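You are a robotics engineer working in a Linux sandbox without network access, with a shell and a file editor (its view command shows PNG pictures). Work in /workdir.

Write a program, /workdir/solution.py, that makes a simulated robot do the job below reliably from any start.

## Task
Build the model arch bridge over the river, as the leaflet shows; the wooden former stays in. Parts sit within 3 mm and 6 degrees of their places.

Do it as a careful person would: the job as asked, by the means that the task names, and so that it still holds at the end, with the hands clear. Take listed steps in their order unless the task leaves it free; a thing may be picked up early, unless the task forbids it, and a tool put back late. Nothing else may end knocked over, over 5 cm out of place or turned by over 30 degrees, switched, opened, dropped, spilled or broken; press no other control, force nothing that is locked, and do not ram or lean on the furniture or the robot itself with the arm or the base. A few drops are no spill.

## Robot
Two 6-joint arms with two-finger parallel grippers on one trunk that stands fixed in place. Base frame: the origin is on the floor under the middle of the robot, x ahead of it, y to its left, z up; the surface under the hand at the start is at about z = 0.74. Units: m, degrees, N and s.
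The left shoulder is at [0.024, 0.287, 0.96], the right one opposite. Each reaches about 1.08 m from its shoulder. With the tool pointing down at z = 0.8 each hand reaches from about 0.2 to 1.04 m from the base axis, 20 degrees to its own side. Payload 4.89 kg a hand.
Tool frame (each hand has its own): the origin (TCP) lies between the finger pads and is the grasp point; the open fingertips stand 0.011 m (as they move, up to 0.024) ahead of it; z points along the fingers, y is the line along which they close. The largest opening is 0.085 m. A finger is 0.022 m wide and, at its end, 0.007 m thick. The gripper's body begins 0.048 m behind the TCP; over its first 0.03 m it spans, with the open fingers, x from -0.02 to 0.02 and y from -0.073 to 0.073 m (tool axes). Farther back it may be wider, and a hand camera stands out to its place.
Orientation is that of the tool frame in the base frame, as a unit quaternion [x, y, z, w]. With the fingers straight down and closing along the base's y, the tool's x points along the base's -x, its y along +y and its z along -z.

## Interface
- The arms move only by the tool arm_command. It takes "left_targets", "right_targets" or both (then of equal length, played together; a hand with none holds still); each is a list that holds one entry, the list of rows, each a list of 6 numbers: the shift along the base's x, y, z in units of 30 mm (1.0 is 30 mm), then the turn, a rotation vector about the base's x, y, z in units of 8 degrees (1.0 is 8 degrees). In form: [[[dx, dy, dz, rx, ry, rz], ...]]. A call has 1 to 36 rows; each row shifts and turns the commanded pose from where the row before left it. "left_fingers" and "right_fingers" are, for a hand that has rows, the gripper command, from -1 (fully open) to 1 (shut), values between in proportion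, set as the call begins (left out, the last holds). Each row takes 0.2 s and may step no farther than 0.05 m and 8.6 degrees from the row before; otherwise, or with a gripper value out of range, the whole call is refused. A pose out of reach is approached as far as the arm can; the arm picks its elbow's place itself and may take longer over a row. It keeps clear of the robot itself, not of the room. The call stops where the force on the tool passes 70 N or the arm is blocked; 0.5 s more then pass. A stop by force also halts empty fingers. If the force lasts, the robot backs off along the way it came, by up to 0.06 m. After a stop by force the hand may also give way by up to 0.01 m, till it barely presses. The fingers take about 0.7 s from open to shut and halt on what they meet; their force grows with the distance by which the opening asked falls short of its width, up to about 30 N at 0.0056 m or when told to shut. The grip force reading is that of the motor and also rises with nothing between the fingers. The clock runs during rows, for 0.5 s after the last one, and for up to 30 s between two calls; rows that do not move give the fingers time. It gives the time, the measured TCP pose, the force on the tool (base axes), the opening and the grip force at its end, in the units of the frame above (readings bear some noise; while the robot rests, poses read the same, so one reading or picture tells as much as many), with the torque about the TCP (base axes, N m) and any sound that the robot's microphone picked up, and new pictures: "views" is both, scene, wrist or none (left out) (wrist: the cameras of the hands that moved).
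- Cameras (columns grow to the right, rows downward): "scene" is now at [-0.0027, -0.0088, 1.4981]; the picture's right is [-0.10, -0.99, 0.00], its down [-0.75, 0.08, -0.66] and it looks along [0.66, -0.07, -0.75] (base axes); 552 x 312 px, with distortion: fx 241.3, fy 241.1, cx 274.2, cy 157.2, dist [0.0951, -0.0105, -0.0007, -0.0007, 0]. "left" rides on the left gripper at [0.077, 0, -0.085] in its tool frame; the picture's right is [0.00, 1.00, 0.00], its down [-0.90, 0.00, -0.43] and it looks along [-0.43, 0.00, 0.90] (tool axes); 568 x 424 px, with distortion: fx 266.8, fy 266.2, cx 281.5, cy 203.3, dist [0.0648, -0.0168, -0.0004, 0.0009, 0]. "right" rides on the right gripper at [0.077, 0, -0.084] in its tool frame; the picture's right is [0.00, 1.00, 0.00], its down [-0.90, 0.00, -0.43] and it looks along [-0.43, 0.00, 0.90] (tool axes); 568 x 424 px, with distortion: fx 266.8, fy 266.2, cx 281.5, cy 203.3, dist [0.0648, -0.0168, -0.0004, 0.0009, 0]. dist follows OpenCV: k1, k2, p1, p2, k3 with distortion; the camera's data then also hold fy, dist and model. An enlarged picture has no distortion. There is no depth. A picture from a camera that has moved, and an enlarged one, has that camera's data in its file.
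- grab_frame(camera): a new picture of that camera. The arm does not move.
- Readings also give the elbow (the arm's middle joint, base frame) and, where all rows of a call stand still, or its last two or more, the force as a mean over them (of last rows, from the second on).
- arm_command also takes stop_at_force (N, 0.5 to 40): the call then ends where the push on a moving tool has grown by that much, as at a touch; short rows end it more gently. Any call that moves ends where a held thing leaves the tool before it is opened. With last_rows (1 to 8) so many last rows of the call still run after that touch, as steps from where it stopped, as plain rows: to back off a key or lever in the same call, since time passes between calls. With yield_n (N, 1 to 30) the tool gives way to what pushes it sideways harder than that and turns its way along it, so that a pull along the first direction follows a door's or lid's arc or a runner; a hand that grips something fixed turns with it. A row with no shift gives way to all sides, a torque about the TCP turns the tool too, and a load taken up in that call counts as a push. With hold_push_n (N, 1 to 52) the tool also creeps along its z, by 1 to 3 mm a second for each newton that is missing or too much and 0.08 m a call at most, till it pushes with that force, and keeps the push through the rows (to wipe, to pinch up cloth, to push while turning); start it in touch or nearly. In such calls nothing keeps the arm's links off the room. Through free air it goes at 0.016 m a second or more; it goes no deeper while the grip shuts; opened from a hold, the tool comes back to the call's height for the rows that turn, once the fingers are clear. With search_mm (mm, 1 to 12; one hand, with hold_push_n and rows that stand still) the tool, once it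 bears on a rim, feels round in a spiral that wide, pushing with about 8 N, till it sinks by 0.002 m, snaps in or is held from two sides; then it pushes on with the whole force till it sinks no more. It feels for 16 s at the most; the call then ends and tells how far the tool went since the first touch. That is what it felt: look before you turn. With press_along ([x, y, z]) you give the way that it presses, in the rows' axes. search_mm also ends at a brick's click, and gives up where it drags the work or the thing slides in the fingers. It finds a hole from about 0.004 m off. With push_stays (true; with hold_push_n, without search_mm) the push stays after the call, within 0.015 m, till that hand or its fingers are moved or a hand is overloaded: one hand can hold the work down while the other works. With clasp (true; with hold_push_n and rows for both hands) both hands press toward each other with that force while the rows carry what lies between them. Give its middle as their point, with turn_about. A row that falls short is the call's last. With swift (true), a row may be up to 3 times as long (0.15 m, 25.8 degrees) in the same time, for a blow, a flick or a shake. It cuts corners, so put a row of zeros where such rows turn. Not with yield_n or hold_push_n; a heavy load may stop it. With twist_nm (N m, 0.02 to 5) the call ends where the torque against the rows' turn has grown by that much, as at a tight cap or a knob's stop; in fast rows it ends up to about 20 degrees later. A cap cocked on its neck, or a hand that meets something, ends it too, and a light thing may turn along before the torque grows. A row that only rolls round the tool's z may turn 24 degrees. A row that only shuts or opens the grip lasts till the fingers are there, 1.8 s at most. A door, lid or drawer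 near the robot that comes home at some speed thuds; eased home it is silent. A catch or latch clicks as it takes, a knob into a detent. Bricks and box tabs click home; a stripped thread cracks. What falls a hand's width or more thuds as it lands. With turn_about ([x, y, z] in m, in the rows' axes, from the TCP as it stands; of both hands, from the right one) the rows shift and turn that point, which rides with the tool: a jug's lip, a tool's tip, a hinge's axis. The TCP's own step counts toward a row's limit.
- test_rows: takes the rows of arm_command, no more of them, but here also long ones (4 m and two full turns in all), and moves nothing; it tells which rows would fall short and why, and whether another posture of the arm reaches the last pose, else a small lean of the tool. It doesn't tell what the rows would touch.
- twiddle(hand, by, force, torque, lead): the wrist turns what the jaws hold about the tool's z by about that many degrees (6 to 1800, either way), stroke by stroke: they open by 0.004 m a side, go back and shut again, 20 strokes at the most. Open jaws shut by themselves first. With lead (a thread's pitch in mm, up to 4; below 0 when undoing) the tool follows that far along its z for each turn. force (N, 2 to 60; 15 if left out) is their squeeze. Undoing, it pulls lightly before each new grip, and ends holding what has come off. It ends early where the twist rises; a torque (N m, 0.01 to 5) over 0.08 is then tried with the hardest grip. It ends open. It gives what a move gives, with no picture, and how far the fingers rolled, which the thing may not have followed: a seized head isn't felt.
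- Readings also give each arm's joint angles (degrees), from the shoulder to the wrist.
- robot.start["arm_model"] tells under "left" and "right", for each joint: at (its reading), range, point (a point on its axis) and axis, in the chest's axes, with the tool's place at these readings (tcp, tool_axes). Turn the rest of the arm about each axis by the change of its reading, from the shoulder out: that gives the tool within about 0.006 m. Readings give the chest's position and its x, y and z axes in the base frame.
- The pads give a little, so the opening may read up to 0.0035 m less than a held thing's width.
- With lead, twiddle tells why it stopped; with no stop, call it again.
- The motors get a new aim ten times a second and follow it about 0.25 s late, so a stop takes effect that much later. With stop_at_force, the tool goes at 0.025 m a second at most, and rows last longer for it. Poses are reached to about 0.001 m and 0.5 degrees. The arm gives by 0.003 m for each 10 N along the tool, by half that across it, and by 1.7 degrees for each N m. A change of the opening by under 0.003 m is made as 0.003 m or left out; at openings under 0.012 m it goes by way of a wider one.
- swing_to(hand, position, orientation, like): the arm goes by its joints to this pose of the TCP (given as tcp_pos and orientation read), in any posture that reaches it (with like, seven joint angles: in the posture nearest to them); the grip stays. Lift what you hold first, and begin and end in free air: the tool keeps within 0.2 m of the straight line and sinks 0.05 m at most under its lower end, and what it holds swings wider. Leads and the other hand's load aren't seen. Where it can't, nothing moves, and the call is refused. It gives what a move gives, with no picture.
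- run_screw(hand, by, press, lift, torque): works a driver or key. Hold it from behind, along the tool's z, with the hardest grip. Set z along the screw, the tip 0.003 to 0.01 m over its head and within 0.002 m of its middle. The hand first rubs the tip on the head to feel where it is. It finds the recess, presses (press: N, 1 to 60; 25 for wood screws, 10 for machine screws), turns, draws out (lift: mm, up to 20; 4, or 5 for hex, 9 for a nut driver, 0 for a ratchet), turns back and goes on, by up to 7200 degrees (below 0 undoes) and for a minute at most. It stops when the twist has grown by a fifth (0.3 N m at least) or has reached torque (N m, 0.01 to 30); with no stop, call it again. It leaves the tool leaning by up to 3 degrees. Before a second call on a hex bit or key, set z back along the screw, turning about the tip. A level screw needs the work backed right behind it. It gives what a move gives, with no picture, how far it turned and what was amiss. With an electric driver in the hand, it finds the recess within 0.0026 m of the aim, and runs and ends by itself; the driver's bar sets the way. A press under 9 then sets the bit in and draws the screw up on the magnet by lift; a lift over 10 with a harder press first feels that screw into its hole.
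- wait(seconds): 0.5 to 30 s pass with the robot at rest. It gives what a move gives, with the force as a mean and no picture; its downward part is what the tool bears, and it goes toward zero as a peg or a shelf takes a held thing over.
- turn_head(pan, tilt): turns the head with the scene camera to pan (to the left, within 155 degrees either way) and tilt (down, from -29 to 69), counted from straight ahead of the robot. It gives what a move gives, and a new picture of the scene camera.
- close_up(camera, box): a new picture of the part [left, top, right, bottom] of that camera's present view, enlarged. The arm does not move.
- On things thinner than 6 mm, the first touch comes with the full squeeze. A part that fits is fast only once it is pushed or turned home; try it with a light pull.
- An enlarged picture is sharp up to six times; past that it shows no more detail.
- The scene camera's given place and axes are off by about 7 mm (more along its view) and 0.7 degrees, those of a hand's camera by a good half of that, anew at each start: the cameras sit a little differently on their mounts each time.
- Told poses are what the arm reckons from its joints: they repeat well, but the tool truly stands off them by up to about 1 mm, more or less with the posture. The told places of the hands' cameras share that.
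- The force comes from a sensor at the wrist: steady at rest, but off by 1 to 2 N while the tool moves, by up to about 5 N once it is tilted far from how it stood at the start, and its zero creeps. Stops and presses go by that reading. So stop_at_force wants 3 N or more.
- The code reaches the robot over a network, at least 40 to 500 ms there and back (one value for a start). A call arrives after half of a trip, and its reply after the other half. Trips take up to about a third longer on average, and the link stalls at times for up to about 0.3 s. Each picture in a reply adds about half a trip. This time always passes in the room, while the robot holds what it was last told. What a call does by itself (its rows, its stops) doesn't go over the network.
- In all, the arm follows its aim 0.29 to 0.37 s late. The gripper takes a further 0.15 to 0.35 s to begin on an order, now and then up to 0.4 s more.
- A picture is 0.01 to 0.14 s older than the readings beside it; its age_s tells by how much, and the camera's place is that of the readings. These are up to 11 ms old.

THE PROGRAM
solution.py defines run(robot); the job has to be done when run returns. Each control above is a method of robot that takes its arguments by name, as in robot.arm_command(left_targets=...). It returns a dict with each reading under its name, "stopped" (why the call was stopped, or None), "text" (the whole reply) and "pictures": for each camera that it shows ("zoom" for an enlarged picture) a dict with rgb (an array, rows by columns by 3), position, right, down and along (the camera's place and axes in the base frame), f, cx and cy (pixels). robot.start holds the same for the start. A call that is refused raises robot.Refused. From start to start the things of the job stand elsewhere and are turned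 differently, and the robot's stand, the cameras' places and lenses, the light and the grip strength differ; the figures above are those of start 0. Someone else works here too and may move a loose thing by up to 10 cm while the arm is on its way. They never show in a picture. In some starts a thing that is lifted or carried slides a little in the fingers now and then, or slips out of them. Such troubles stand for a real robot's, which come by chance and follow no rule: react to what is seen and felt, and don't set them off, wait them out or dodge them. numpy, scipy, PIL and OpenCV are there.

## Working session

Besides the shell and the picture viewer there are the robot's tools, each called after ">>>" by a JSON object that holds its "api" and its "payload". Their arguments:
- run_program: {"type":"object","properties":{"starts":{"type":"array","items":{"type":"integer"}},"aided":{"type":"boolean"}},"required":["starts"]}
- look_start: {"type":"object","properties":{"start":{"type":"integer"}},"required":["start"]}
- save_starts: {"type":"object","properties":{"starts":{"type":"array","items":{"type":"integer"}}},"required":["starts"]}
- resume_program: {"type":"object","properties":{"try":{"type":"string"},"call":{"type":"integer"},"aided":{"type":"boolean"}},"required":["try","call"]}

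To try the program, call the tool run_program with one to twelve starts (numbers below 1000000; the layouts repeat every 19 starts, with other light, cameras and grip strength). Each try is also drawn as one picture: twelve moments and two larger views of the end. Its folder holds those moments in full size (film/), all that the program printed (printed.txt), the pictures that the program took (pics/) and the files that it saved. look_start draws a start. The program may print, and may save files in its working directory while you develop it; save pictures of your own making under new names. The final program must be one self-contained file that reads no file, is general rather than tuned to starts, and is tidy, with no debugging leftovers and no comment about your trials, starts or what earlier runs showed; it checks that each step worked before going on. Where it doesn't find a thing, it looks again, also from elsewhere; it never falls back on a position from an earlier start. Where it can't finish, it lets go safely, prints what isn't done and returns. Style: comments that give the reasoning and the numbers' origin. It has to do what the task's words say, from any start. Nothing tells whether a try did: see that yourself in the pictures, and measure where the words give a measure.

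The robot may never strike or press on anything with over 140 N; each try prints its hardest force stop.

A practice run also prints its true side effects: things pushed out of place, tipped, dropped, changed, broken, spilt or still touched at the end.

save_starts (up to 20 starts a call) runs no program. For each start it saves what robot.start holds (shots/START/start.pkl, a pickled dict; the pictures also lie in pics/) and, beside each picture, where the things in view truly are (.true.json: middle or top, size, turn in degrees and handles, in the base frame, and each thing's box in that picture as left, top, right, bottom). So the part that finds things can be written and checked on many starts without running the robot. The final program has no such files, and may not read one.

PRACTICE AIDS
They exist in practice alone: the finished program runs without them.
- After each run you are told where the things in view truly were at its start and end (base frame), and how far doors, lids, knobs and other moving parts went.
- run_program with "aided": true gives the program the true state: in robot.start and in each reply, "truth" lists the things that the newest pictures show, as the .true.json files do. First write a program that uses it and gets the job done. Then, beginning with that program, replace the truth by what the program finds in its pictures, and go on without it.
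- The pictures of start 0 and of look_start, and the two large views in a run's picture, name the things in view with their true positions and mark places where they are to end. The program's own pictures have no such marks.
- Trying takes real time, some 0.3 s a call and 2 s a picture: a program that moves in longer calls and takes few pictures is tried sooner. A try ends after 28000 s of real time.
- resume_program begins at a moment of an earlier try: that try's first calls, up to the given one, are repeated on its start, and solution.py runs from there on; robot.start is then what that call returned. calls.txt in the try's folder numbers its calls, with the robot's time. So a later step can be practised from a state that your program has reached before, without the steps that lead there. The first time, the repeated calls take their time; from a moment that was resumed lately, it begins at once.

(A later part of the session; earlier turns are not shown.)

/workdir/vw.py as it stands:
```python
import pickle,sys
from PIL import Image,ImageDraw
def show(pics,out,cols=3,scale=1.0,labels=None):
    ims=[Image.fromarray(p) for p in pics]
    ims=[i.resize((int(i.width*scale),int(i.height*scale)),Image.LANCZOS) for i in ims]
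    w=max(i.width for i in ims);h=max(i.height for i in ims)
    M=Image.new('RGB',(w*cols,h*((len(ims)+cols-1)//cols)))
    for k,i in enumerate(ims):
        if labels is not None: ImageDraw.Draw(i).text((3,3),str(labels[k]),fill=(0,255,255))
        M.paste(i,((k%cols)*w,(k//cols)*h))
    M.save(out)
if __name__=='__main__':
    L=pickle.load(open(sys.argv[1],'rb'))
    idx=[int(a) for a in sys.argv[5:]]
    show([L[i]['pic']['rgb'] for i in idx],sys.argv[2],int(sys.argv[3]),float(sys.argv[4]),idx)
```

>>> {"api": "run_program", "payload": {"starts": [111,112,113,114,115,116,117,118]}}

```text
start 111: the program ran to its end; ended at 1162 s after 416 calls; force stops 0; side effects: none; picture: runs/042_start111/film.png
truly, at the start (base frame, m): brick abutment middle [0.469, 0.076, 0.765], turned 25.0 degrees; curved brick spandrel middle [0.585, 0.107, 0.763], turned 149.0 degrees; brick abutment middle [0.522, -0.244, 0.765], turned 172.0 degrees; curved brick spandrel middle [0.71, -0.239, 0.763], turned 91.0 degrees; wooden arch former middle [0.758, 0.171, 0.77], turned -56.0 degrees; brick arch segment middle [0.511, -0.115, 0.749], turned 134.0 degrees; brick arch segment middle [0.591, -0.291, 0.749], turned -15.0 degrees; brick arch segment middle [0.59, 0.001, 0.749], turned 8.0 degrees; brick arch segment middle [0.903, -0.271, 0.749], turned 52.0 degrees; keystone middle [0.592, -0.101, 0.749], turned 160.0 degrees; road deck middle [0.841, -0.02, 0.746], turned -86.0 degrees; parapet wall middle [0.705, 0.264, 0.751], turned -12.0 degrees; parapet wall middle [0.731, -0.324, 0.751], turned 0.0 degrees; model poplar tree middle [0.726, -0.362, 0.791], turned -38.0 degrees; model poplar tree middle [0.614, -0.191, 0.791], turned -147.0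 degrees; plastered partition middle [0.611, -0.433, 0.79], turned -90.0 degrees
truly, at the end (base frame, m): brick abutment middle [0.705, -0.11, 0.773], turned -90.0 degrees; curved brick spandrel middle [0.706, -0.098, 0.815], turned -90.0 degrees; brick abutment middle [0.706, 0.05, 0.773], turned 90.0 degrees; curved brick spandrel middle [0.706, 0.039, 0.815], turned 90.0 degrees; wooden arch former middle [0.706, -0.03, 0.78], turned -90.0 degrees; brick arch segment middle [0.705, -0.057, 0.813], turned 90.0 degrees; brick arch segment middle [0.707, 0.018, 0.797], turned 90.0 degrees; brick arch segment middle [0.706, -0.078, 0.797], turned -90.0 degrees; brick arch segment middle [0.706, -0.003, 0.813], turned 90.0 degrees; keystone middle [0.706, -0.03, 0.819], turned -90.0 degrees; road deck middle [0.705, -0.029, 0.834], turned -90.0 degrees; parapet wall middle [0.725, -0.03, 0.846], turned -90.0 degrees; parapet wall middle [0.686, -0.029, 0.846], turned 90.0 degrees; model poplar tree middle [0.76, 0.062, 0.795], turned 110.0 degrees; model poplar tree middle [0.759, -0.122, 0.795], turned -54.0 degrees; door panel middle [0.611, -0.523, 0.775], turned -90.0 degrees
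Setback: the abutment is no longer in the fingers.
Setback: the abutment lies a little elsewhere.
Setback: the spandrel is no longer in the fingers.

start 112: the program ran to its end; ended at 879 s after 354 calls; force stops 0; side effects: none; picture: runs/042_start112/film.png
truly, at the start (base frame, m): brick abutment middle [0.617, 0.293, 0.765], turned 90.0 degrees; curved brick spandrel middle [0.685, 0.332, 0.763], turned 84.0 degrees; brick abutment middle [0.62, -0.114, 0.765], turned -110.0 degrees; curved brick spandrel middle [0.698, -0.08, 0.763], turned 92.0 degrees; wooden arch former middle [0.824, 0.329, 0.77], turned 157.0 degrees; brick arch segment middle [0.585, 0.184, 0.749], turned -152.0 degrees; brick arch segment middle [0.469, -0.106, 0.749], turned -170.0 degrees; brick arch segment middle [0.496, 0.269, 0.749], turned -28.0 degrees; brick arch segment middle [0.615, 0.012, 0.749], turned 3.0 degrees; keystone middle [0.624, 0.116, 0.749], turned -172.0 degrees; road deck middle [0.835, 0.109, 0.746], turned -89.0 degrees; parapet wall middle [0.695, 0.416, 0.751], turned 4.0 degrees; parapet wall middle [0.763, -0.214, 0.751], turned 1.0 degrees; model poplar tree middle [0.841, -0.045, 0.791], turned 71.0 degrees; model poplar tree middle [0.829, -0.144, 0.791], turned 41.0 degrees; brick gable middle [0.68, -0.283, 0.79], turned -90.0 degrees
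truly, at the end (base frame, m): brick abutment middle [0.705, 0.04, 0.773], turned -90.0 degrees; curved brick spandrel middle [0.706, 0.188, 0.815], turned 90.0 degrees; brick abutment middle [0.705, 0.2, 0.773], turned 90.0 degrees; curved brick spandrel middle [0.706, 0.052, 0.815], turned -90.0 degrees; wooden arch former middle [0.706, 0.12, 0.78], turned -90.0 degrees; brick arch segment middle [0.706, 0.168, 0.797], turned -90.0 degrees; brick arch segment middle [0.706, 0.071, 0.797], turned 90.0 degrees; brick arch segment middle [0.706, 0.147, 0.813], turned 90.0 degrees; brick arch segment middle [0.706, 0.093, 0.813], turned -90.0 degrees; keystone middle [0.706, 0.12, 0.819], turned 90.0 degrees; road deck middle [0.706, 0.12, 0.834], turned -90.0 degrees; parapet wall middle [0.726, 0.119, 0.846], turned 90.0 degrees; parapet wall middle [0.686, 0.12, 0.846], turned 90.0 degrees; model poplar tree middle [0.759, 0.028, 0.795], turned -92.0 degrees; model poplar tree middle [0.759, 0.212, 0.795], turned -94.0 degrees; door panel middle [0.611, -0.373, 0.775], turned -90.0 degrees

start 113: the program ran to its end; ended at 970 s after 369 calls; force stops 0; side effects: none; picture: runs/042_start113/film.png
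truly, at the start (base frame, m): brick abutment middle [0.546, 0.176, 0.765], turned -162.0 degrees; curved brick spandrel middle [0.829, 0.344, 0.763], turned -165.0 degrees; brick abutment middle [0.578, -0.109, 0.765], turned 35.0 degrees; curved brick spandrel middle [0.783, -0.1, 0.763], turned 116.0 degrees; wooden arch former middle [0.646, 0.194, 0.77], turned -66.0 degrees; brick arch segment middle [0.686, 0.383, 0.749], turned 171.0 degrees; brick arch segment middle [0.663, -0.11, 0.749], turned -118.0 degrees; brick arch segment middle [0.942, 0.253, 0.749], turned -141.0 degrees; brick arch segment middle [0.708, 0.302, 0.749], turned 52.0 degrees; keystone middle [0.615, 0.081, 0.749], turned -150.0 degrees; road deck middle [0.941, 0.092, 0.746], turned -92.0 degrees; parapet wall middle [0.819, 0.406, 0.751], turned -2.0 degrees; parapet wall middle [0.881, -0.186, 0.751], turned 3.0 degrees; model poplar tree middle [0.862, 0.268, 0.791], turned 111.0 degrees; model poplar tree middle [0.989, -0.136, 0.791], turned -165.0 degrees; plastered partition middle [0.711, -0.283, 0.79], turned -90.0 degrees
truly, at the end (base frame, m): brick abutment middle [0.806, 0.2, 0.773], turned 90.0 degrees; curved brick spandrel middle [0.806, 0.052, 0.815], turned -90.0 degrees; brick abutment middle [0.806, 0.04, 0.773], turned -90.0 degrees; curved brick spandrel middle [0.806, 0.188, 0.815], turned 90.0 degrees; wooden arch former middle [0.806, 0.12, 0.78], turned -90.0 degrees; brick arch segment middle [0.806, 0.093, 0.813], turned 90.0 degrees; brick arch segment middle [0.806, 0.168, 0.797], turned 90.0 degrees; brick arch segment middle [0.806, 0.147, 0.813], turned -90.0 degrees; brick arch segment middle [0.806, 0.072, 0.797], turned -90.0 degrees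; keystone middle [0.806, 0.12, 0.819], turned 90.0 degrees; road deck middle [0.806, 0.121, 0.834], turned -90.0 degrees; parapet wall middle [0.826, 0.121, 0.846], turned 90.0 degrees; parapet wall middle [0.786, 0.121, 0.846], turned 90.0 degrees; model poplar tree middle [0.859, 0.211, 0.795], turned 21.0 degrees; model poplar tree middle [0.86, 0.028, 0.795], turned 1.0 degrees

start 114: the program ran to its end; ended at 916 s after 358 calls; force stops 0; side effects: none; picture: runs/042_start114/film.png
truly, at the start (base frame, m): brick abutment middle [0.473, 0.123, 0.765], turned 152.0 degrees; curved brick spandrel middle [0.68, 0.181, 0.763], turned 87.0 degrees; brick abutment middle [0.565, -0.105, 0.765], turned -105.0 degrees; curved brick spandrel middle [0.678, -0.23, 0.763], turned 115.0 degrees; wooden arch former middle [0.78, 0.179, 0.77], turned -20.0 degrees; brick arch segment middle [0.594, 0.007, 0.749], turned 33.0 degrees; brick arch segment middle [0.601, -0.184, 0.749], turned 153.0 degrees; brick arch segment middle [0.511, -0.005, 0.749], turned -88.0 degrees; brick arch segment middle [0.592, 0.194, 0.749], turned 162.0 degrees; keystone middle [0.617, 0.092, 0.749], turned -25.0 degrees; road deck middle [0.83, -0.026, 0.746], turned -93.0 degrees; parapet wall middle [0.744, 0.27, 0.751], turned -6.0 degrees; parapet wall middle [0.789, -0.354, 0.751], turned -11.0 degrees; model poplar tree middle [0.89, -0.173, 0.791], turned 177.0 degrees; model poplar tree middle [0.571, -0.252, 0.791], turned 131.0 degrees; plastered partition middle [0.611, -0.433, 0.79], turned -90.0 degrees
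truly, at the end (base frame, m): brick abutment middle [0.706, -0.11, 0.773], turned -90.0 degrees; curved brick spandrel middle [0.706, -0.099, 0.815], turned -90.0 degrees; brick abutment middle [0.706, 0.05, 0.773], turned 90.0 degrees; curved brick spandrel middle [0.706, 0.038, 0.815], turned 90.0 degrees; wooden arch former middle [0.706, -0.03, 0.78], turned -90.0 degrees; brick arch segment middle [0.706, 0.018, 0.797], turned 90.0 degrees; brick arch segment middle [0.705, -0.004, 0.813], turned -90.0 degrees; brick arch segment middle [0.706, -0.079, 0.797], turned -90.0 degrees; brick arch segment middle [0.706, -0.057, 0.813], turned 90.0 degrees; keystone middle [0.707, -0.03, 0.819], turned 90.0 degrees; road deck middle [0.707, -0.03, 0.834], turned -90.0 degrees; parapet wall middle [0.687, -0.031, 0.846], turned 90.0 degrees; parapet wall middle [0.727, -0.03, 0.846], turned -90.0 degrees; model poplar tree middle [0.76, -0.122, 0.795], turned -155.0 degrees; door panel middle [0.611, -0.523, 0.775], turned -90.0 degrees; plastered partition middle [0.611, -0.433, 0.79], turned -90.0 degrees

start 115: the program ran to its end; ended at 872 s after 352 calls; force stops 0; side effects: none; picture: runs/042_start115/film.png
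truly, at the start (base frame, m): brick abutment middle [0.61, 0.156, 0.765], turned 146.0 degrees; curved brick spandrel middle [0.767, 0.154, 0.763], turned 5.0 degrees; brick abutment middle [0.441, -0.334, 0.765], turned 38.0 degrees; curved brick spandrel middle [0.673, -0.265, 0.763], turned 105.0 degrees; wooden arch former middle [0.74, 0.221, 0.77], turned 6.0 degrees; brick arch segment middle [0.448, -0.159, 0.749], turned 133.0 degrees; brick arch segment middle [0.542, -0.059, 0.749], turned 10.0 degrees; brick arch segment middle [0.529, 0.122, 0.749], turned 105.0 degrees; brick arch segment middle [0.479, -0.01, 0.749], turned 98.0 degrees; keystone middle [0.549, -0.177, 0.749], turned 37.0 degrees; road deck middle [0.784, -0.018, 0.746], turned -86.0 degrees; parapet wall middle [0.683, 0.267, 0.751], turned 3.0 degrees; parapet wall middle [0.778, -0.363, 0.751], turned 179.0 degrees; model poplar tree middle [0.592, -0.243, 0.791], turned 99.0 degrees; model poplar tree middle [0.797, -0.218, 0.791], turned -81.0 degrees; plastered partition middle [0.561, -0.433, 0.79], turned -90.0 degrees
truly, at the end (base frame, m): brick abutment middle [0.656, -0.11, 0.773], turned -90.0 degrees; curved brick spandrel middle [0.656, -0.098, 0.815], turned -90.0 degrees; brick abutment middle [0.656, 0.05, 0.773], turned 90.0 degrees; curved brick spandrel middle [0.656, 0.038, 0.815], turned 90.0 degrees; wooden arch former middle [0.656, -0.03, 0.78], turned -90.0 degrees; brick arch segment middle [0.656, -0.003, 0.813], turned -90.0 degrees; brick arch segment middle [0.657, 0.018, 0.797], turned 90.0 degrees; brick arch segment middle [0.656, -0.078, 0.797], turned 90.0 degrees; brick arch segment middle [0.655, -0.057, 0.813], turned 90.0 degrees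; keystone middle [0.656, -0.03, 0.819], turned -90.0 degrees; road deck middle [0.657, -0.03, 0.834], turned 90.0 degrees; parapet wall middle [0.637, -0.03, 0.846], turned 90.0 degrees; parapet wall middle [0.677, -0.03, 0.846], turned 90.0 degrees; model poplar tree middle [0.709, -0.122, 0.795], turned 112.0 degrees; model poplar tree middle [0.709, 0.062, 0.795], turned 59.0 degrees; door panel middle [0.561, -0.523, 0.775], turned -90.0 degrees
Setback: the parapet lies a little elsewhere.

start 116: the program ran to its end; ended at 953 s after 353 calls; force stops 0; side effects: none; picture: runs/042_start116/film.png
truly, at the start (base frame, m): brick abutment middle [0.528, 0.152, 0.765], turned -94.0 degrees; curved brick spandrel middle [0.737, 0.322, 0.763], turned 107.0 degrees; brick abutment middle [0.635, -0.05, 0.765], turned 92.0 degrees; curved brick spandrel middle [0.711, -0.091, 0.763], turned -84.0 degrees; wooden arch former middle [0.84, 0.353, 0.77], turned -179.0 degrees; brick arch segment middle [0.552, 0.387, 0.749], turned 31.0 degrees; brick arch segment middle [0.63, 0.293, 0.749], turned -175.0 degrees; brick arch segment middle [0.607, 0.068, 0.749], turned 101.0 degrees; brick arch segment middle [0.557, -0.022, 0.749], turned -153.0 degrees; keystone middle [0.505, 0.277, 0.749], turned 94.0 degrees; road deck middle [0.843, 0.178, 0.746], turned 98.0 degrees; parapet wall middle [0.812, 0.409, 0.751], turned -10.0 degrees; parapet wall middle [0.767, -0.186, 0.751], turned -4.0 degrees; model poplar tree middle [0.497, -0.088, 0.791], turned -9.0 degrees; model poplar tree middle [0.585, 0.162, 0.791], turned 10.0 degrees; plastered partition middle [0.611, -0.283, 0.79], turned -90.0 degrees
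truly, at the end (base frame, m): brick abutment middle [0.705, 0.2, 0.773], turned 90.0 degrees; curved brick spandrel middle [0.706, 0.052, 0.815], turned -90.0 degrees; brick abutment middle [0.706, 0.04, 0.773], turned -90.0 degrees; curved brick spandrel middle [0.705, 0.188, 0.815], turned 90.0 degrees; wooden arch former middle [0.706, 0.12, 0.78], turned -90.0 degrees; brick arch segment middle [0.707, 0.168, 0.797], turned -90.0 degrees; brick arch segment middle [0.706, 0.093, 0.813], turned 90.0 degrees; brick arch segment middle [0.706, 0.147, 0.813], turned 90.0 degrees; brick arch segment middle [0.706, 0.072, 0.797], turned -90.0 degrees; keystone middle [0.706, 0.12, 0.819], turned 90.0 degrees; road deck middle [0.706, 0.119, 0.834], turned -90.0 degrees; parapet wall middle [0.726, 0.119, 0.846], turned -90.0 degrees; parapet wall middle [0.686, 0.119, 0.846], turned -90.0 degrees; model poplar tree middle [0.76, 0.028, 0.795], turned 157.0 degrees; model poplar tree middle [0.759, 0.211, 0.795], turned 45.0 degrees; door panel middle [0.611, -0.373, 0.775], turned -90.0 degrees

start 117: the program ran to its end; ended at 831 s after 351 calls; force stops 0; side effects: none; picture: runs/042_start117/film.png
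truly, at the start (base frame, m): brick abutment middle [0.495, 0.154, 0.765], turned -21.0 degrees; curved brick spandrel middle [0.653, 0.236, 0.763], turned 15.0 degrees; brick abutment middle [0.542, -0.09, 0.765], turned 42.0 degrees; curved brick spandrel middle [0.67, -0.191, 0.763], turned -72.0 degrees; wooden arch former middle [0.822, 0.306, 0.77], turned -91.0 degrees; brick arch segment middle [0.597, 0.128, 0.749], turned 107.0 degrees; brick arch segment middle [0.521, 0.039, 0.749], turned 153.0 degrees; brick arch segment middle [0.825, 0.209, 0.749], turned -60.0 degrees; brick arch segment middle [0.572, -0.19, 0.749], turned 52.0 degrees; keystone middle [0.622, -0.033, 0.749], turned -44.0 degrees; road deck middle [0.844, -0.003, 0.746], turned -83.0 degrees; parapet wall middle [0.582, 0.314, 0.751], turned 7.0 degrees; parapet wall middle [0.49, -0.264, 0.751], turned 11.0 degrees; model poplar tree middle [0.854, -0.218, 0.791], turned 134.0 degrees; model poplar tree middle [0.852, -0.297, 0.791], turned 47.0 degrees; plastered partition middle [0.611, -0.383, 0.79], turned -90.0 degrees
truly, at the end (base frame, m): brick abutment middle [0.706, 0.1, 0.773], turned 90.0 degrees; curved brick spandrel middle [0.706, 0.088, 0.815], turned 90.0 degrees; brick abutment middle [0.706, -0.06, 0.773], turned -90.0 degrees; curved brick spandrel middle [0.706, -0.048, 0.815], turned -90.0 degrees; wooden arch former middle [0.706, 0.019, 0.78], turned -90.0 degrees; brick arch segment middle [0.705, 0.068, 0.797], turned -90.0 degrees; brick arch segment middle [0.706, 0.046, 0.813], turned -90.0 degrees; brick arch segment middle [0.705, -0.007, 0.813], turned 90.0 degrees; brick arch segment middle [0.707, -0.029, 0.797], turned -90.0 degrees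; keystone middle [0.705, 0.02, 0.819], turned 91.0 degrees; road deck middle [0.706, 0.02, 0.834], turned -90.0 degrees; parapet wall middle [0.685, 0.019, 0.846], turned -90.0 degrees; parapet wall middle [0.726, 0.02, 0.846], turned 90.0 degrees; model poplar tree middle [0.759, -0.072, 0.795], turned 27.0 degrees; door panel middle [0.611, -0.473, 0.775], turned -90.0 degrees; plastered partition middle [0.611, -0.383, 0.79], turned -90.0 degrees
Setback: the spandrel lies a little elsewhere.

start 118: the program ran to its end; ended at 969 s after 391 calls; force stops 0; side effects: none; picture: runs/042_start118/film.png
truly, at the start (base frame, m): brick abutment middle [0.701, 0.208, 0.765], turned 96.0 degrees; curved brick spandrel middle [0.784, 0.176, 0.763], turned 107.0 degrees; brick abutment middle [0.686, -0.23, 0.765], turned 24.0 degrees; curved brick spandrel middle [0.796, -0.223, 0.763], turned 15.0 degrees; wooden arch former middle [0.612, -0.026, 0.77], turned -172.0 degrees; brick arch segment middle [0.863, 0.132, 0.749], turned -9.0 degrees; brick arch segment middle [0.736, -0.364, 0.749], turned -98.0 degrees; brick arch segment middle [0.57, 0.145, 0.749], turned -131.0 degrees; brick arch segment middle [0.601, -0.274, 0.749], turned 49.0 degrees; keystone middle [0.634, 0.042, 0.749], turned -56.0 degrees; road deck middle [0.941, 0.101, 0.746], turned -88.0 degrees; parapet wall middle [0.866, 0.266, 0.751], turned 11.0 degrees; parapet wall middle [0.88, -0.329, 0.751], turned 0.0 degrees; model poplar tree middle [0.62, -0.097, 0.791], turned -5.0 degrees; model poplar tree middle [0.932, -0.159, 0.791], turned 171.0 degrees; plastered partition middle [0.711, -0.433, 0.79], turned -90.0 degrees
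truly, at the end (base frame, m): brick abutment middle [0.806, -0.11, 0.773], turned -90.0 degrees; curved brick spandrel middle [0.806, 0.038, 0.815], turned 90.0 degrees; brick abutment middle [0.806, 0.05, 0.773], turned 90.0 degrees; curved brick spandrel middle [0.806, -0.098, 0.815], turned -90.0 degrees; wooden arch former middle [0.806, -0.03, 0.78], turned -90.0 degrees; brick arch segment middle [0.806, -0.003, 0.813], turned 90.0 degrees; brick arch segment middle [0.806, -0.057, 0.813], turned -90.0 degrees; brick arch segment middle [0.806, 0.018, 0.797], turned -90.0 degrees; brick arch segment middle [0.806, -0.079, 0.797], turned -90.0 degrees; keystone middle [0.806, -0.03, 0.819], turned -90.0 degrees; road deck middle [0.805, -0.03, 0.834], turned -90.0 degrees; parapet wall middle [0.785, -0.03, 0.846], turned 90.0 degrees; parapet wall middle [0.825, -0.029, 0.846], turned -90.0 degrees; model poplar tree middle [0.859, 0.061, 0.795], turned -156.0 degrees; door panel middle [0.711, -0.523, 0.775], turned -90.0 degrees
Setback: the arch segment isn't where it was thought to be.
```

```bash
cd /workdir; cat endview.py; python3 endview.py v/o.png runs/042_start114 runs/042_start117 runs/042_start118
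```

```text
# endview.py out run... : per run, the last hand pictures (final check) side by side
import sys,glob,json,numpy as np
from PIL import Image
from vw import show
ims=[];lab=[]
for r in sys.argv[2:]:
    d='runs/'+r
    fs=sorted(glob.glob(d+'/pics/*_zoom.json'),key=lambda f:int(f.split('/')[-1].split('_')[0]))
    hand=[f for f in fs if json.load(open(f))['position'][2]<1.4]
    # the last picture of each hand position
    seen={}
    for f in hand[::-1]:
        k=tuple(np.round(json.load(open(f))['position'],2))
        if k not in seen and len(seen)==2: break
        seen.setdefault(k,[]).append(f)
    for k,v in seen.items():
        print(r,k,[x.split('/')[-1][:3] for x in v])
        for f in v[::-1]:
            ims.append(np.array(Image.open(f.replace('.json','.png')).convert('RGB')));lab.append(r[4:]+':'+f.split('/')[-1][:3])
show(ims,sys.argv[1],4,.7,lab)Traceback (most recent call last):
  File "/workdir/endview.py", line 20, in <module>
    show(ims,sys.argv[1],4,.7,lab)
    ~~~~^^^^^^^^^^^^^^^^^^^^^^^^^^
  File "/workdir/vw.py", line 6, in show
    w=max(i.width for i in ims);h=max(i.height for i in ims)
ValueError: max() iterable argument is empty
```

View /workdir/v/o.png

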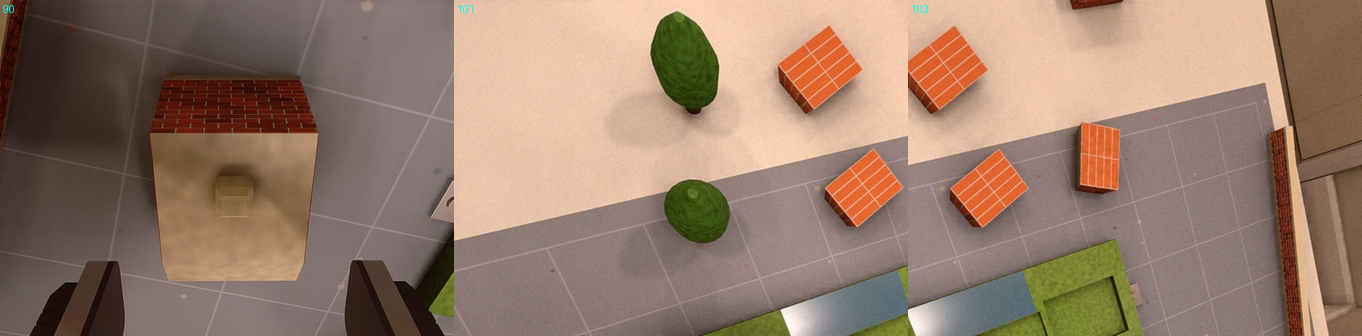

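```bash
cd /workdir; python3 endview.py v/o.png 042_start114 042_start117 042_start118
```

```text
042_start114 (np.float64(0.72), np.float64(0.1), np.float64(1.1)) ['401', '400', '399', '398']
042_start114 (np.float64(0.72), np.float64(-0.16), np.float64(1.1)) ['394', '393', '392', '391']
042_start117 (np.float64(0.72), np.float64(-0.11), np.float64(1.1)) ['393', '392', '391', '390']
042_start117 (np.float64(0.72), np.float64(0.15), np.float64(1.1)) ['386', '385', '384', '383']
042_start118 (np.float64(0.76), np.float64(0.12), np.float64(1.08)) ['436', '435', '434', '433']
042_start118 (np.float64(0.82), np.float64(-0.15), np.float64(1.1)) ['430', '429', '428', '427']
```

View /workdir/v/o.png

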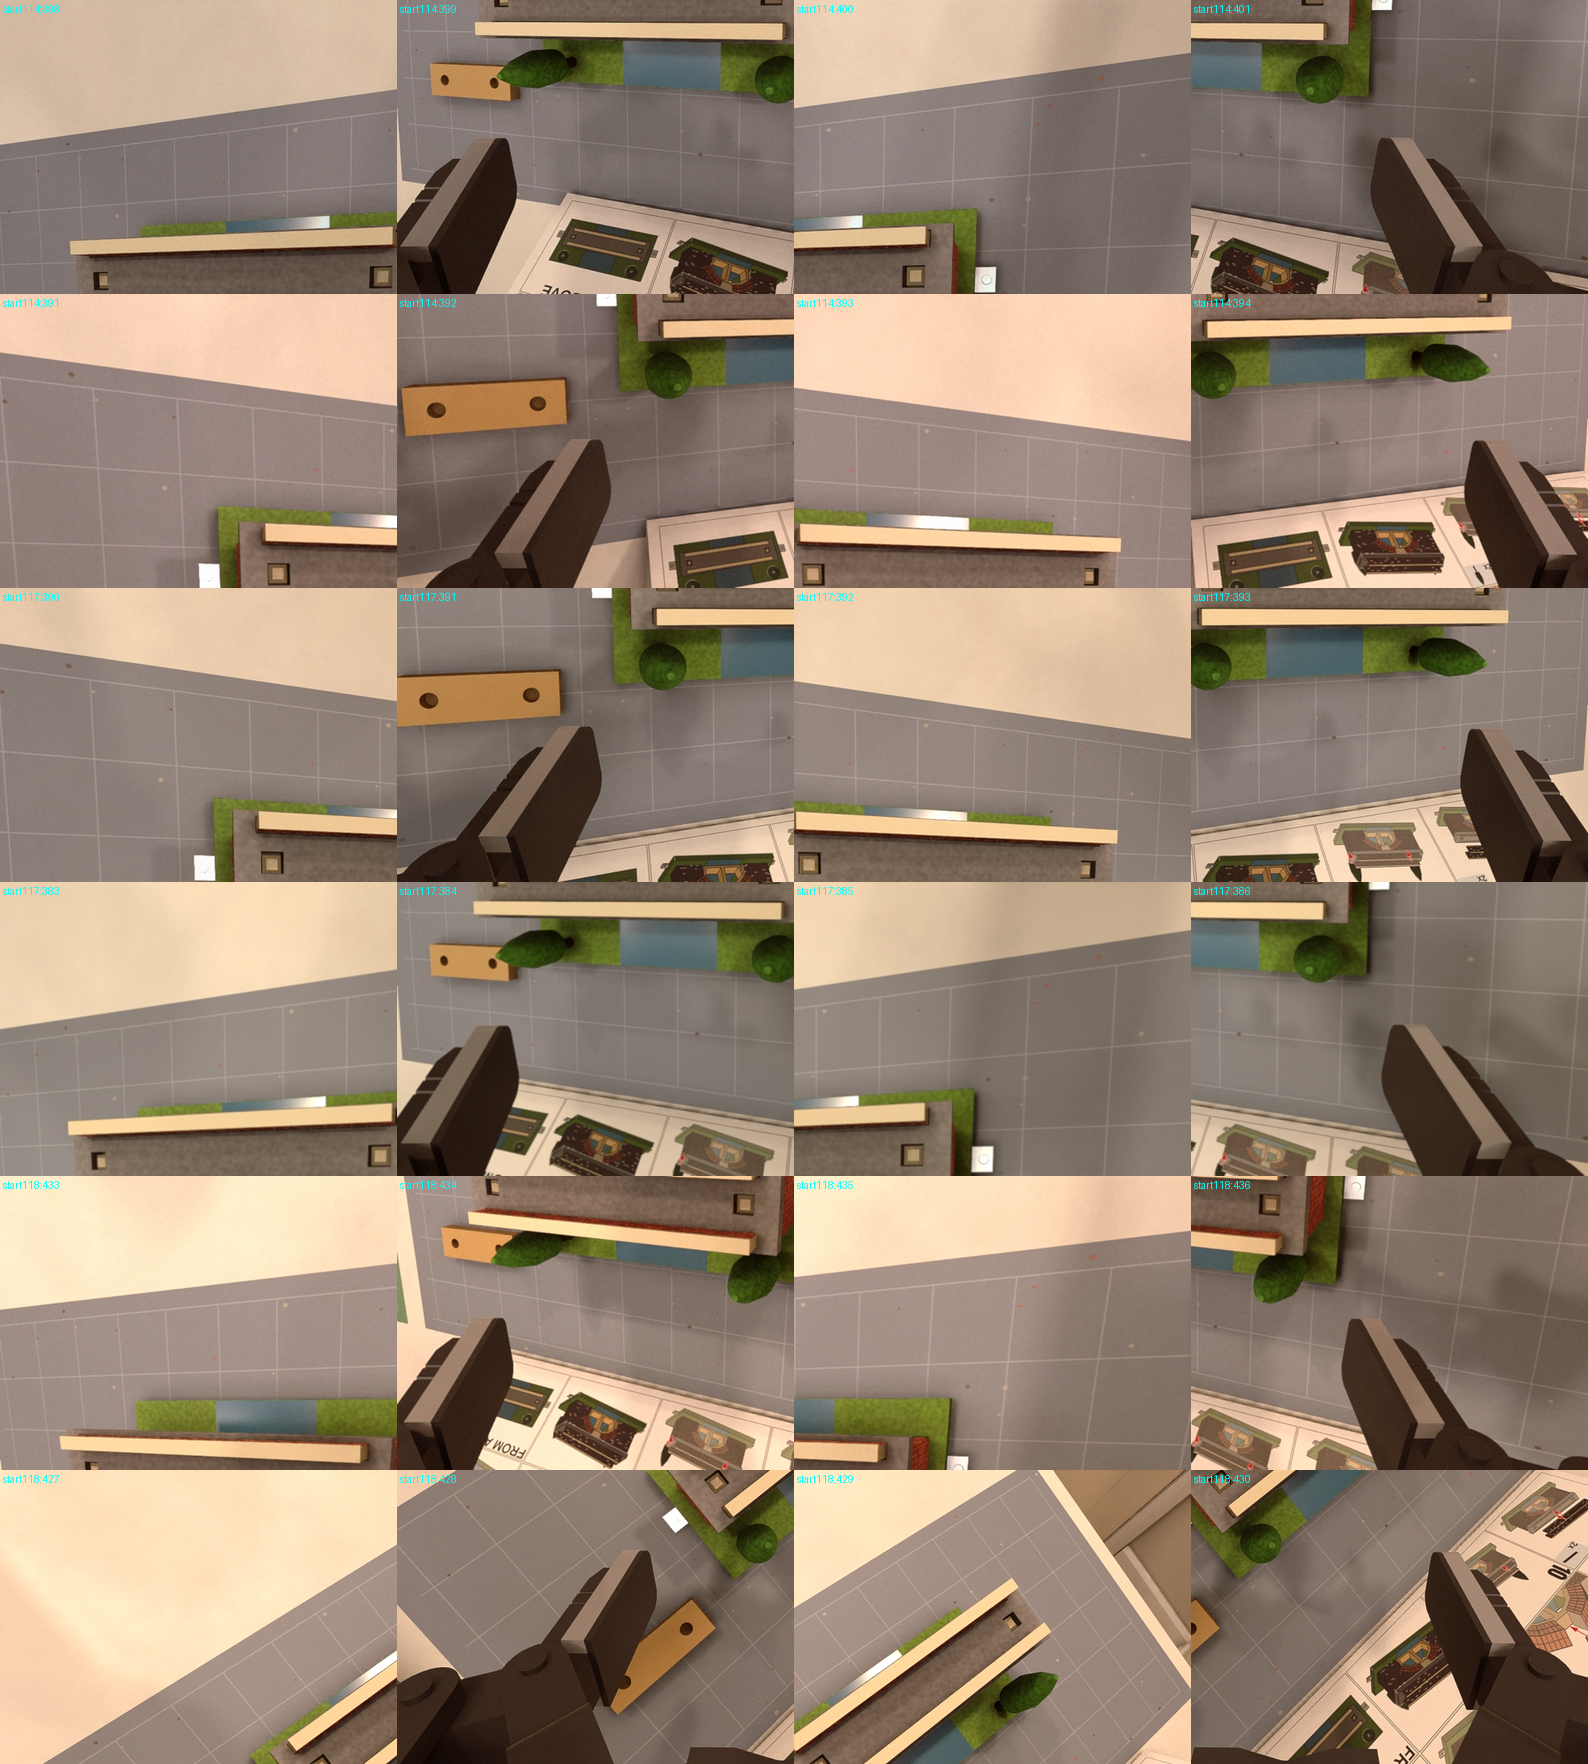

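>>> {"api": "run_program", "payload": {"starts": [119,120,121,122,123,124]}}

```text
start 119: the program ran to its end; ended at 1156 s after 443 calls; force stops 0; side effects: none; picture: runs/043_start119/film.png
truly, at the start (base frame, m): brick abutment middle [0.719, 0.262, 0.765], turned 16.0 degrees; curved brick spandrel middle [0.819, 0.219, 0.763], turned 87.0 degrees; brick abutment middle [0.616, -0.204, 0.765], turned -155.0 degrees; curved brick spandrel middle [0.806, -0.203, 0.763], turned 70.0 degrees; wooden arch former middle [0.889, 0.212, 0.77], turned -86.0 degrees; brick arch segment middle [0.958, 0.235, 0.749], turned -26.0 degrees; brick arch segment middle [0.689, -0.113, 0.749], turned 152.0 degrees; brick arch segment middle [0.575, 0.203, 0.749], turned 87.0 degrees; brick arch segment middle [0.734, -0.032, 0.749], turned -10.0 degrees; keystone middle [0.663, 0.097, 0.749], turned 93.0 degrees; road deck middle [0.937, 0.026, 0.746], turned -94.0 degrees; parapet wall middle [0.904, 0.307, 0.751], turned 6.0 degrees; parapet wall middle [0.98, -0.252, 0.751], turned 17.0 degrees; model poplar tree middle [0.735, 0.094, 0.791], turned 157.0 degrees; model poplar tree middle [0.615, 0.038, 0.791], turned 67.0 degrees; plastered partition middle [0.711, -0.383, 0.79], turned -90.0 degrees
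truly, at the end (base frame, m): brick abutment middle [0.806, 0.1, 0.773], turned 90.0 degrees; curved brick spandrel middle [0.806, 0.088, 0.815], turned 91.0 degrees; brick abutment middle [0.806, -0.06, 0.773], turned -90.0 degrees; curved brick spandrel middle [0.806, -0.049, 0.815], turned -90.0 degrees; wooden arch former middle [0.806, 0.02, 0.78], turned -90.0 degrees; brick arch segment middle [0.806, 0.068, 0.797], turned 90.0 degrees; brick arch segment middle [0.806, -0.007, 0.813], turned 90.0 degrees; brick arch segment middle [0.807, -0.029, 0.797], turned -90.0 degrees; brick arch segment middle [0.806, 0.047, 0.813], turned 90.0 degrees; keystone middle [0.807, 0.02, 0.819], turned 90.0 degrees; road deck middle [0.805, 0.02, 0.834], turned -90.0 degrees; parapet wall middle [0.785, 0.02, 0.846], turned -90.0 degrees; parapet wall middle [0.825, 0.019, 0.846], turned 90.0 degrees; model poplar tree middle [0.859, -0.072, 0.795], turned 177.0 degrees; model poplar tree middle [0.859, 0.112, 0.795], turned -36.0 degrees; door panel middle [0.711, -0.473, 0.775], turned -90.0 degrees
Setback: the abutment is no longer in the fingers.
Setback: the parapet is no longer in the fingers.

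start 120: the program ran to its end; ended at 1089 s after 410 calls; force stops 0; side effects: none; picture: runs/043_start120/film.png
truly, at the start (base frame, m): brick abutment middle [0.668, 0.263, 0.765], turned -73.0 degrees; curved brick spandrel middle [0.758, 0.288, 0.763], turned 116.0 degrees; brick abutment middle [0.504, -0.107, 0.765], turned 95.0 degrees; curved brick spandrel middle [0.679, -0.15, 0.763], turned 121.0 degrees; wooden arch former middle [0.855, 0.276, 0.77], turned -127.0 degrees; brick arch segment middle [0.847, 0.039, 0.749], turned -176.0 degrees; brick arch segment middle [0.601, -0.139, 0.749], turned 157.0 degrees; brick arch segment middle [0.663, 0.185, 0.749], turned 131.0 degrees; brick arch segment middle [0.639, 0.027, 0.749], turned 34.0 degrees; keystone middle [0.661, 0.119, 0.749], turned 85.0 degrees; road deck middle [0.545, 0.09, 0.746], turned 78.0 degrees; parapet wall middle [0.741, 0.372, 0.751], turned -8.0 degrees; parapet wall middle [0.773, -0.243, 0.751], turned 168.0 degrees; model poplar tree middle [0.874, 0.165, 0.791], turned -96.0 degrees; model poplar tree middle [0.823, -0.072, 0.791], turned -2.0 degrees; plastered partition middle [0.661, -0.333, 0.79], turned -90.0 degrees
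truly, at the end (base frame, m): brick abutment middle [0.756, -0.01, 0.773], turned -90.0 degrees; curved brick spandrel middle [0.756, 0.002, 0.815], turned -90.0 degrees; brick abutment middle [0.756, 0.15, 0.773], turned 90.0 degrees; curved brick spandrel middle [0.756, 0.138, 0.815], turned 90.0 degrees; wooden arch former middle [0.756, 0.069, 0.78], turned 90.0 degrees; brick arch segment middle [0.756, 0.096, 0.813], turned -90.0 degrees; brick arch segment middle [0.756, 0.118, 0.797], turned -90.0 degrees; brick arch segment middle [0.756, 0.043, 0.813], turned -90.0 degrees; brick arch segment middle [0.756, 0.021, 0.797], turned -90.0 degrees; keystone middle [0.756, 0.069, 0.819], turned 90.0 degrees; road deck middle [0.756, 0.07, 0.834], turned -89.0 degrees; parapet wall middle [0.736, 0.069, 0.846], turned 90.0 degrees; parapet wall middle [0.776, 0.07, 0.846], turned -89.0 degrees; model poplar tree middle [0.809, 0.162, 0.795], turned 77.0 degrees; model poplar tree middle [0.809, -0.022, 0.795], turned 15.0 degrees; door panel middle [0.661, -0.423, 0.775], turned -90.0 degrees
Setback: the former is no longer in the fingers.
Setback: the deck is no longer in the fingers.

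start 121: the program ran to its end; ended at 988 s after 406 calls; force stops 0; side effects: none; picture: runs/043_start121/film.png
truly, at the start (base frame, m): brick abutment middle [0.72, 0.207, 0.765], turned 175.0 degrees; curved brick spandrel middle [0.798, 0.182, 0.763], turned 102.0 degrees; brick abutment middle [0.621, -0.129, 0.765], turned 165.0 degrees; curved brick spandrel middle [0.721, -0.121, 0.763], turned 141.0 degrees; wooden arch former middle [0.883, 0.171, 0.77], turned -86.0 degrees; brick arch segment middle [0.693, 0.009, 0.749], turned 17.0 degrees; brick arch segment middle [0.609, 0.019, 0.749], turned -49.0 degrees; brick arch segment middle [0.944, 0.143, 0.749], turned -155.0 degrees; brick arch segment middle [0.602, 0.147, 0.749], turned 57.0 degrees; keystone middle [0.761, -0.274, 0.749], turned -37.0 degrees; road deck middle [0.938, -0.109, 0.746], turned -85.0 degrees; parapet wall middle [0.845, 0.272, 0.751], turned 5.0 degrees; parapet wall middle [0.733, -0.343, 0.751], turned -7.0 degrees; model poplar tree middle [0.962, -0.28, 0.791], turned 89.0 degrees; model poplar tree middle [0.514, -0.103, 0.791], turned 137.0 degrees; plastered partition middle [0.711, -0.433, 0.79], turned -90.0 degrees
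truly, at the end (base frame, m): brick abutment middle [0.806, 0.05, 0.773], turned 90.0 degrees; curved brick spandrel middle [0.806, 0.039, 0.815], turned 90.0 degrees; brick abutment middle [0.805, -0.11, 0.773], turned -90.0 degrees; curved brick spandrel middle [0.805, -0.098, 0.815], turned -90.0 degrees; wooden arch former middle [0.806, -0.03, 0.78], turned -90.0 degrees; brick arch segment middle [0.805, -0.057, 0.813], turned -90.0 degrees; brick arch segment middle [0.806, 0.018, 0.797], turned 90.0 degrees; brick arch segment middle [0.805, -0.003, 0.813], turned -90.0 degrees; brick arch segment middle [0.806, -0.078, 0.797], turned -90.0 degrees; keystone middle [0.806, -0.03, 0.819], turned -90.0 degrees; road deck middle [0.806, -0.03, 0.834], turned -90.0 degrees; parapet wall middle [0.786, -0.03, 0.846], turned 90.0 degrees; parapet wall middle [0.826, -0.03, 0.846], turned 90.0 degrees; model poplar tree middle [0.86, -0.122, 0.795], turned -109.0 degrees; door panel middle [0.711, -0.523, 0.775], turned -90.0 degrees
Setback: the arch segment doesn't look right in its seat.

start 122: the program ran to its end; ended at 1001 s after 379 calls; force stops 0; side effects: none; picture: runs/043_start122/film.png
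truly, at the start (base frame, m): brick abutment middle [0.548, 0.2, 0.765], turned -100.0 degrees; curved brick spandrel middle [0.7, 0.337, 0.763], turned 8.0 degrees; brick abutment middle [0.604, 0.039, 0.765], turned 115.0 degrees; curved brick spandrel middle [0.762, -0.101, 0.763], turned -93.0 degrees; wooden arch former middle [0.869, 0.275, 0.77], turned 94.0 degrees; brick arch segment middle [0.651, 0.253, 0.749], turned -94.0 degrees; brick arch segment middle [0.667, -0.038, 0.749], turned -169.0 degrees; brick arch segment middle [0.571, 0.345, 0.749], turned 74.0 degrees; brick arch segment middle [0.611, 0.165, 0.749], turned -166.0 degrees; keystone middle [0.676, 0.187, 0.749], turned 46.0 degrees; road deck middle [0.882, 0.089, 0.746], turned -94.0 degrees; parapet wall middle [0.754, 0.415, 0.751], turned -168.0 degrees; parapet wall middle [0.626, -0.149, 0.751], turned 42.0 degrees; model poplar tree middle [0.815, -0.012, 0.791], turned -79.0 degrees; model poplar tree middle [0.523, 0.041, 0.791], turned 40.0 degrees; plastered partition middle [0.661, -0.283, 0.79], turned -90.0 degrees
truly, at the end (base frame, m): brick abutment middle [0.756, 0.04, 0.773], turned -90.0 degrees; curved brick spandrel middle [0.756, 0.052, 0.815], turned -90.0 degrees; brick abutment middle [0.756, 0.2, 0.773], turned 90.0 degrees; curved brick spandrel middle [0.756, 0.188, 0.815], turned 90.0 degrees; wooden arch former middle [0.756, 0.12, 0.78], turned 90.0 degrees; brick arch segment middle [0.757, 0.168, 0.797], turned 90.0 degrees; brick arch segment middle [0.756, 0.072, 0.797], turned 90.0 degrees; brick arch segment middle [0.756, 0.093, 0.813], turned 90.0 degrees; brick arch segment middle [0.756, 0.147, 0.813], turned 90.0 degrees; keystone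 middle [0.757, 0.12, 0.819], turned -90.0 degrees; road deck middle [0.757, 0.12, 0.834], turned 90.0 degrees; parapet wall middle [0.737, 0.12, 0.846], turned 90.0 degrees; parapet wall middle [0.777, 0.12, 0.846], turned -90.0 degrees; model poplar tree middle [0.81, 0.028, 0.795], turned -51.0 degrees; model poplar tree middle [0.81, 0.212, 0.795], turned -127.0 degrees

start 123: the program ran to its end; ended at 1388 s after 553 calls; force stops 0; side effects: none; picture: runs/043_start123/film.png
truly, at the start (base frame, m): brick abutment middle [0.662, 0.186, 0.765], turned 14.0 degrees; curved brick spandrel middle [0.577, 0.093, 0.763], turned -71.0 degrees; brick abutment middle [0.552, -0.194, 0.765], turned -164.0 degrees; curved brick spandrel middle [0.717, -0.195, 0.763], turned -74.0 degrees; wooden arch former middle [0.877, 0.213, 0.77], turned -35.0 degrees; brick arch segment middle [0.589, -0.057, 0.749], turned -117.0 degrees; brick arch segment middle [0.962, -0.176, 0.749], turned 161.0 degrees; brick arch segment middle [0.555, 0.212, 0.749], turned -44.0 degrees; brick arch segment middle [0.659, 0.059, 0.749], turned -84.0 degrees; keystone middle [0.639, -0.256, 0.749], turned 86.0 degrees; road deck middle [0.89, 0.022, 0.746], turned -88.0 degrees; parapet wall middle [0.797, 0.303, 0.751], turned 170.0 degrees; parapet wall middle [0.798, -0.3, 0.751], turned 10.0 degrees; model poplar tree middle [0.703, -0.113, 0.791], turned 15.0 degrees; model poplar tree middle [0.818, -0.111, 0.791], turned 131.0 degrees; plastered partition middle [0.661, -0.383, 0.79], turned -90.0 degrees
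truly, at the end (base frame, m): brick abutment middle [0.756, -0.06, 0.773], turned -90.0 degrees; curved brick spandrel middle [0.756, -0.048, 0.815], turned -90.0 degrees; brick abutment middle [0.756, 0.1, 0.773], turned 90.0 degrees; curved brick spandrel middle [0.756, 0.088, 0.815], turned 90.0 degrees; wooden arch former middle [0.756, 0.02, 0.78], turned -90.0 degrees; brick arch segment middle [0.756, 0.069, 0.797], turned 90.0 degrees; brick arch segment middle [0.757, 0.047, 0.813], turned -90.0 degrees; brick arch segment middle [0.756, -0.028, 0.797], turned 90.0 degrees; brick arch segment middle [0.757, -0.007, 0.813], turned 90.0 degrees; keystone middle [0.755, 0.02, 0.819], turned 90.0 degrees; road deck middle [0.756, 0.021, 0.834], turned 90.0 degrees; parapet wall middle [0.776, 0.021, 0.846], turned -90.0 degrees; parapet wall middle [0.736, 0.021, 0.846], turned 90.0 degrees; model poplar tree middle [0.81, 0.112, 0.795], turned 7.0 degrees; model poplar tree middle [0.809, -0.072, 0.795], turned 114.0 degrees; door panel middle [0.661, -0.473, 0.775], turned -90.0 degrees
Setback: the arch segment isn't where it was thought to be.
Setback: the arch segment is no longer in the fingers.
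Setback: the deck is no longer in the fingers.
Setback: the parapet is no longer in the fingers.

start 124: the program ran to its end; ended at 1679 s after 674 calls; force stops 0; side effects: none; picture: runs/043_start124/film.png
truly, at the start (base frame, m): brick abutment middle [0.593, 0.12, 0.765], turned 118.0 degrees; curved brick spandrel middle [0.673, 0.24, 0.763], turned -99.0 degrees; brick abutment middle [0.594, -0.054, 0.765], turned 111.0 degrees; curved brick spandrel middle [0.651, -0.195, 0.763], turned 87.0 degrees; wooden arch former middle [0.794, 0.222, 0.77], turned -78.0 degrees; brick arch segment middle [0.908, 0.251, 0.749], turned 101.0 degrees; brick arch segment middle [0.513, 0.081, 0.749], turned 28.0 degrees; brick arch segment middle [0.474, 0.17, 0.749], turned 66.0 degrees; brick arch segment middle [0.475, -0.061, 0.749], turned -5.0 degrees; keystone middle [0.516, -0.189, 0.749], turned 68.0 degrees; road deck middle [0.858, -0.003, 0.746], turned -89.0 degrees; parapet wall middle [0.731, 0.32, 0.751], turned 2.0 degrees; parapet wall middle [0.593, -0.266, 0.751], turned 175.0 degrees; model poplar tree middle [0.866, -0.258, 0.791], turned 9.0 degrees; model poplar tree middle [0.864, -0.182, 0.791], turned 70.0 degrees; plastered partition middle [0.611, -0.383, 0.79], turned -90.0 degrees
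truly, at the end (base frame, m): brick abutment middle [0.706, 0.1, 0.773], turned 90.0 degrees; curved brick spandrel middle [0.706, -0.049, 0.815], turned -90.0 degrees; brick abutment middle [0.706, -0.06, 0.773], turned -90.0 degrees; curved brick spandrel middle [0.706, 0.088, 0.815], turned 90.0 degrees; wooden arch former middle [0.706, 0.02, 0.78], turned -90.0 degrees; brick arch segment middle [0.705, 0.047, 0.813], turned 90.0 degrees; brick arch segment middle [0.707, 0.068, 0.797], turned 90.0 degrees; brick arch segment middle [0.707, -0.029, 0.797], turned -90.0 degrees; brick arch segment middle [0.706, -0.007, 0.813], turned 90.0 degrees; keystone middle [0.706, 0.02, 0.819], turned 90.0 degrees; road deck middle [0.707, 0.02, 0.834], turned 90.0 degrees; parapet wall middle [0.727, 0.02, 0.846], turned -90.0 degrees; parapet wall middle [0.687, 0.02, 0.846], turned 90.0 degrees; model poplar tree middle [0.759, -0.072, 0.795], turned -57.0 degrees; model poplar tree middle [0.759, 0.112, 0.795], turned 85.0 degrees; door panel middle [0.611, -0.473, 0.775], turned -90.0 degrees
Setback: the keystone is no longer in the fingers.
Setback: the keystone is no longer in the fingers.
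Setback: the spandrel is no longer in the fingers.
Setback: the deck is no longer in the fingers.
```

```bash
cd /workdir; python3 endview.py v/o.png 043_start121
```

```text
043_start121 (np.float64(0.77), np.float64(0.12), np.float64(1.08)) ['449', '448', '447', '446']
043_start121 (np.float64(0.82), np.float64(-0.16), np.float64(1.1)) ['443', '442', '441', '440']
```

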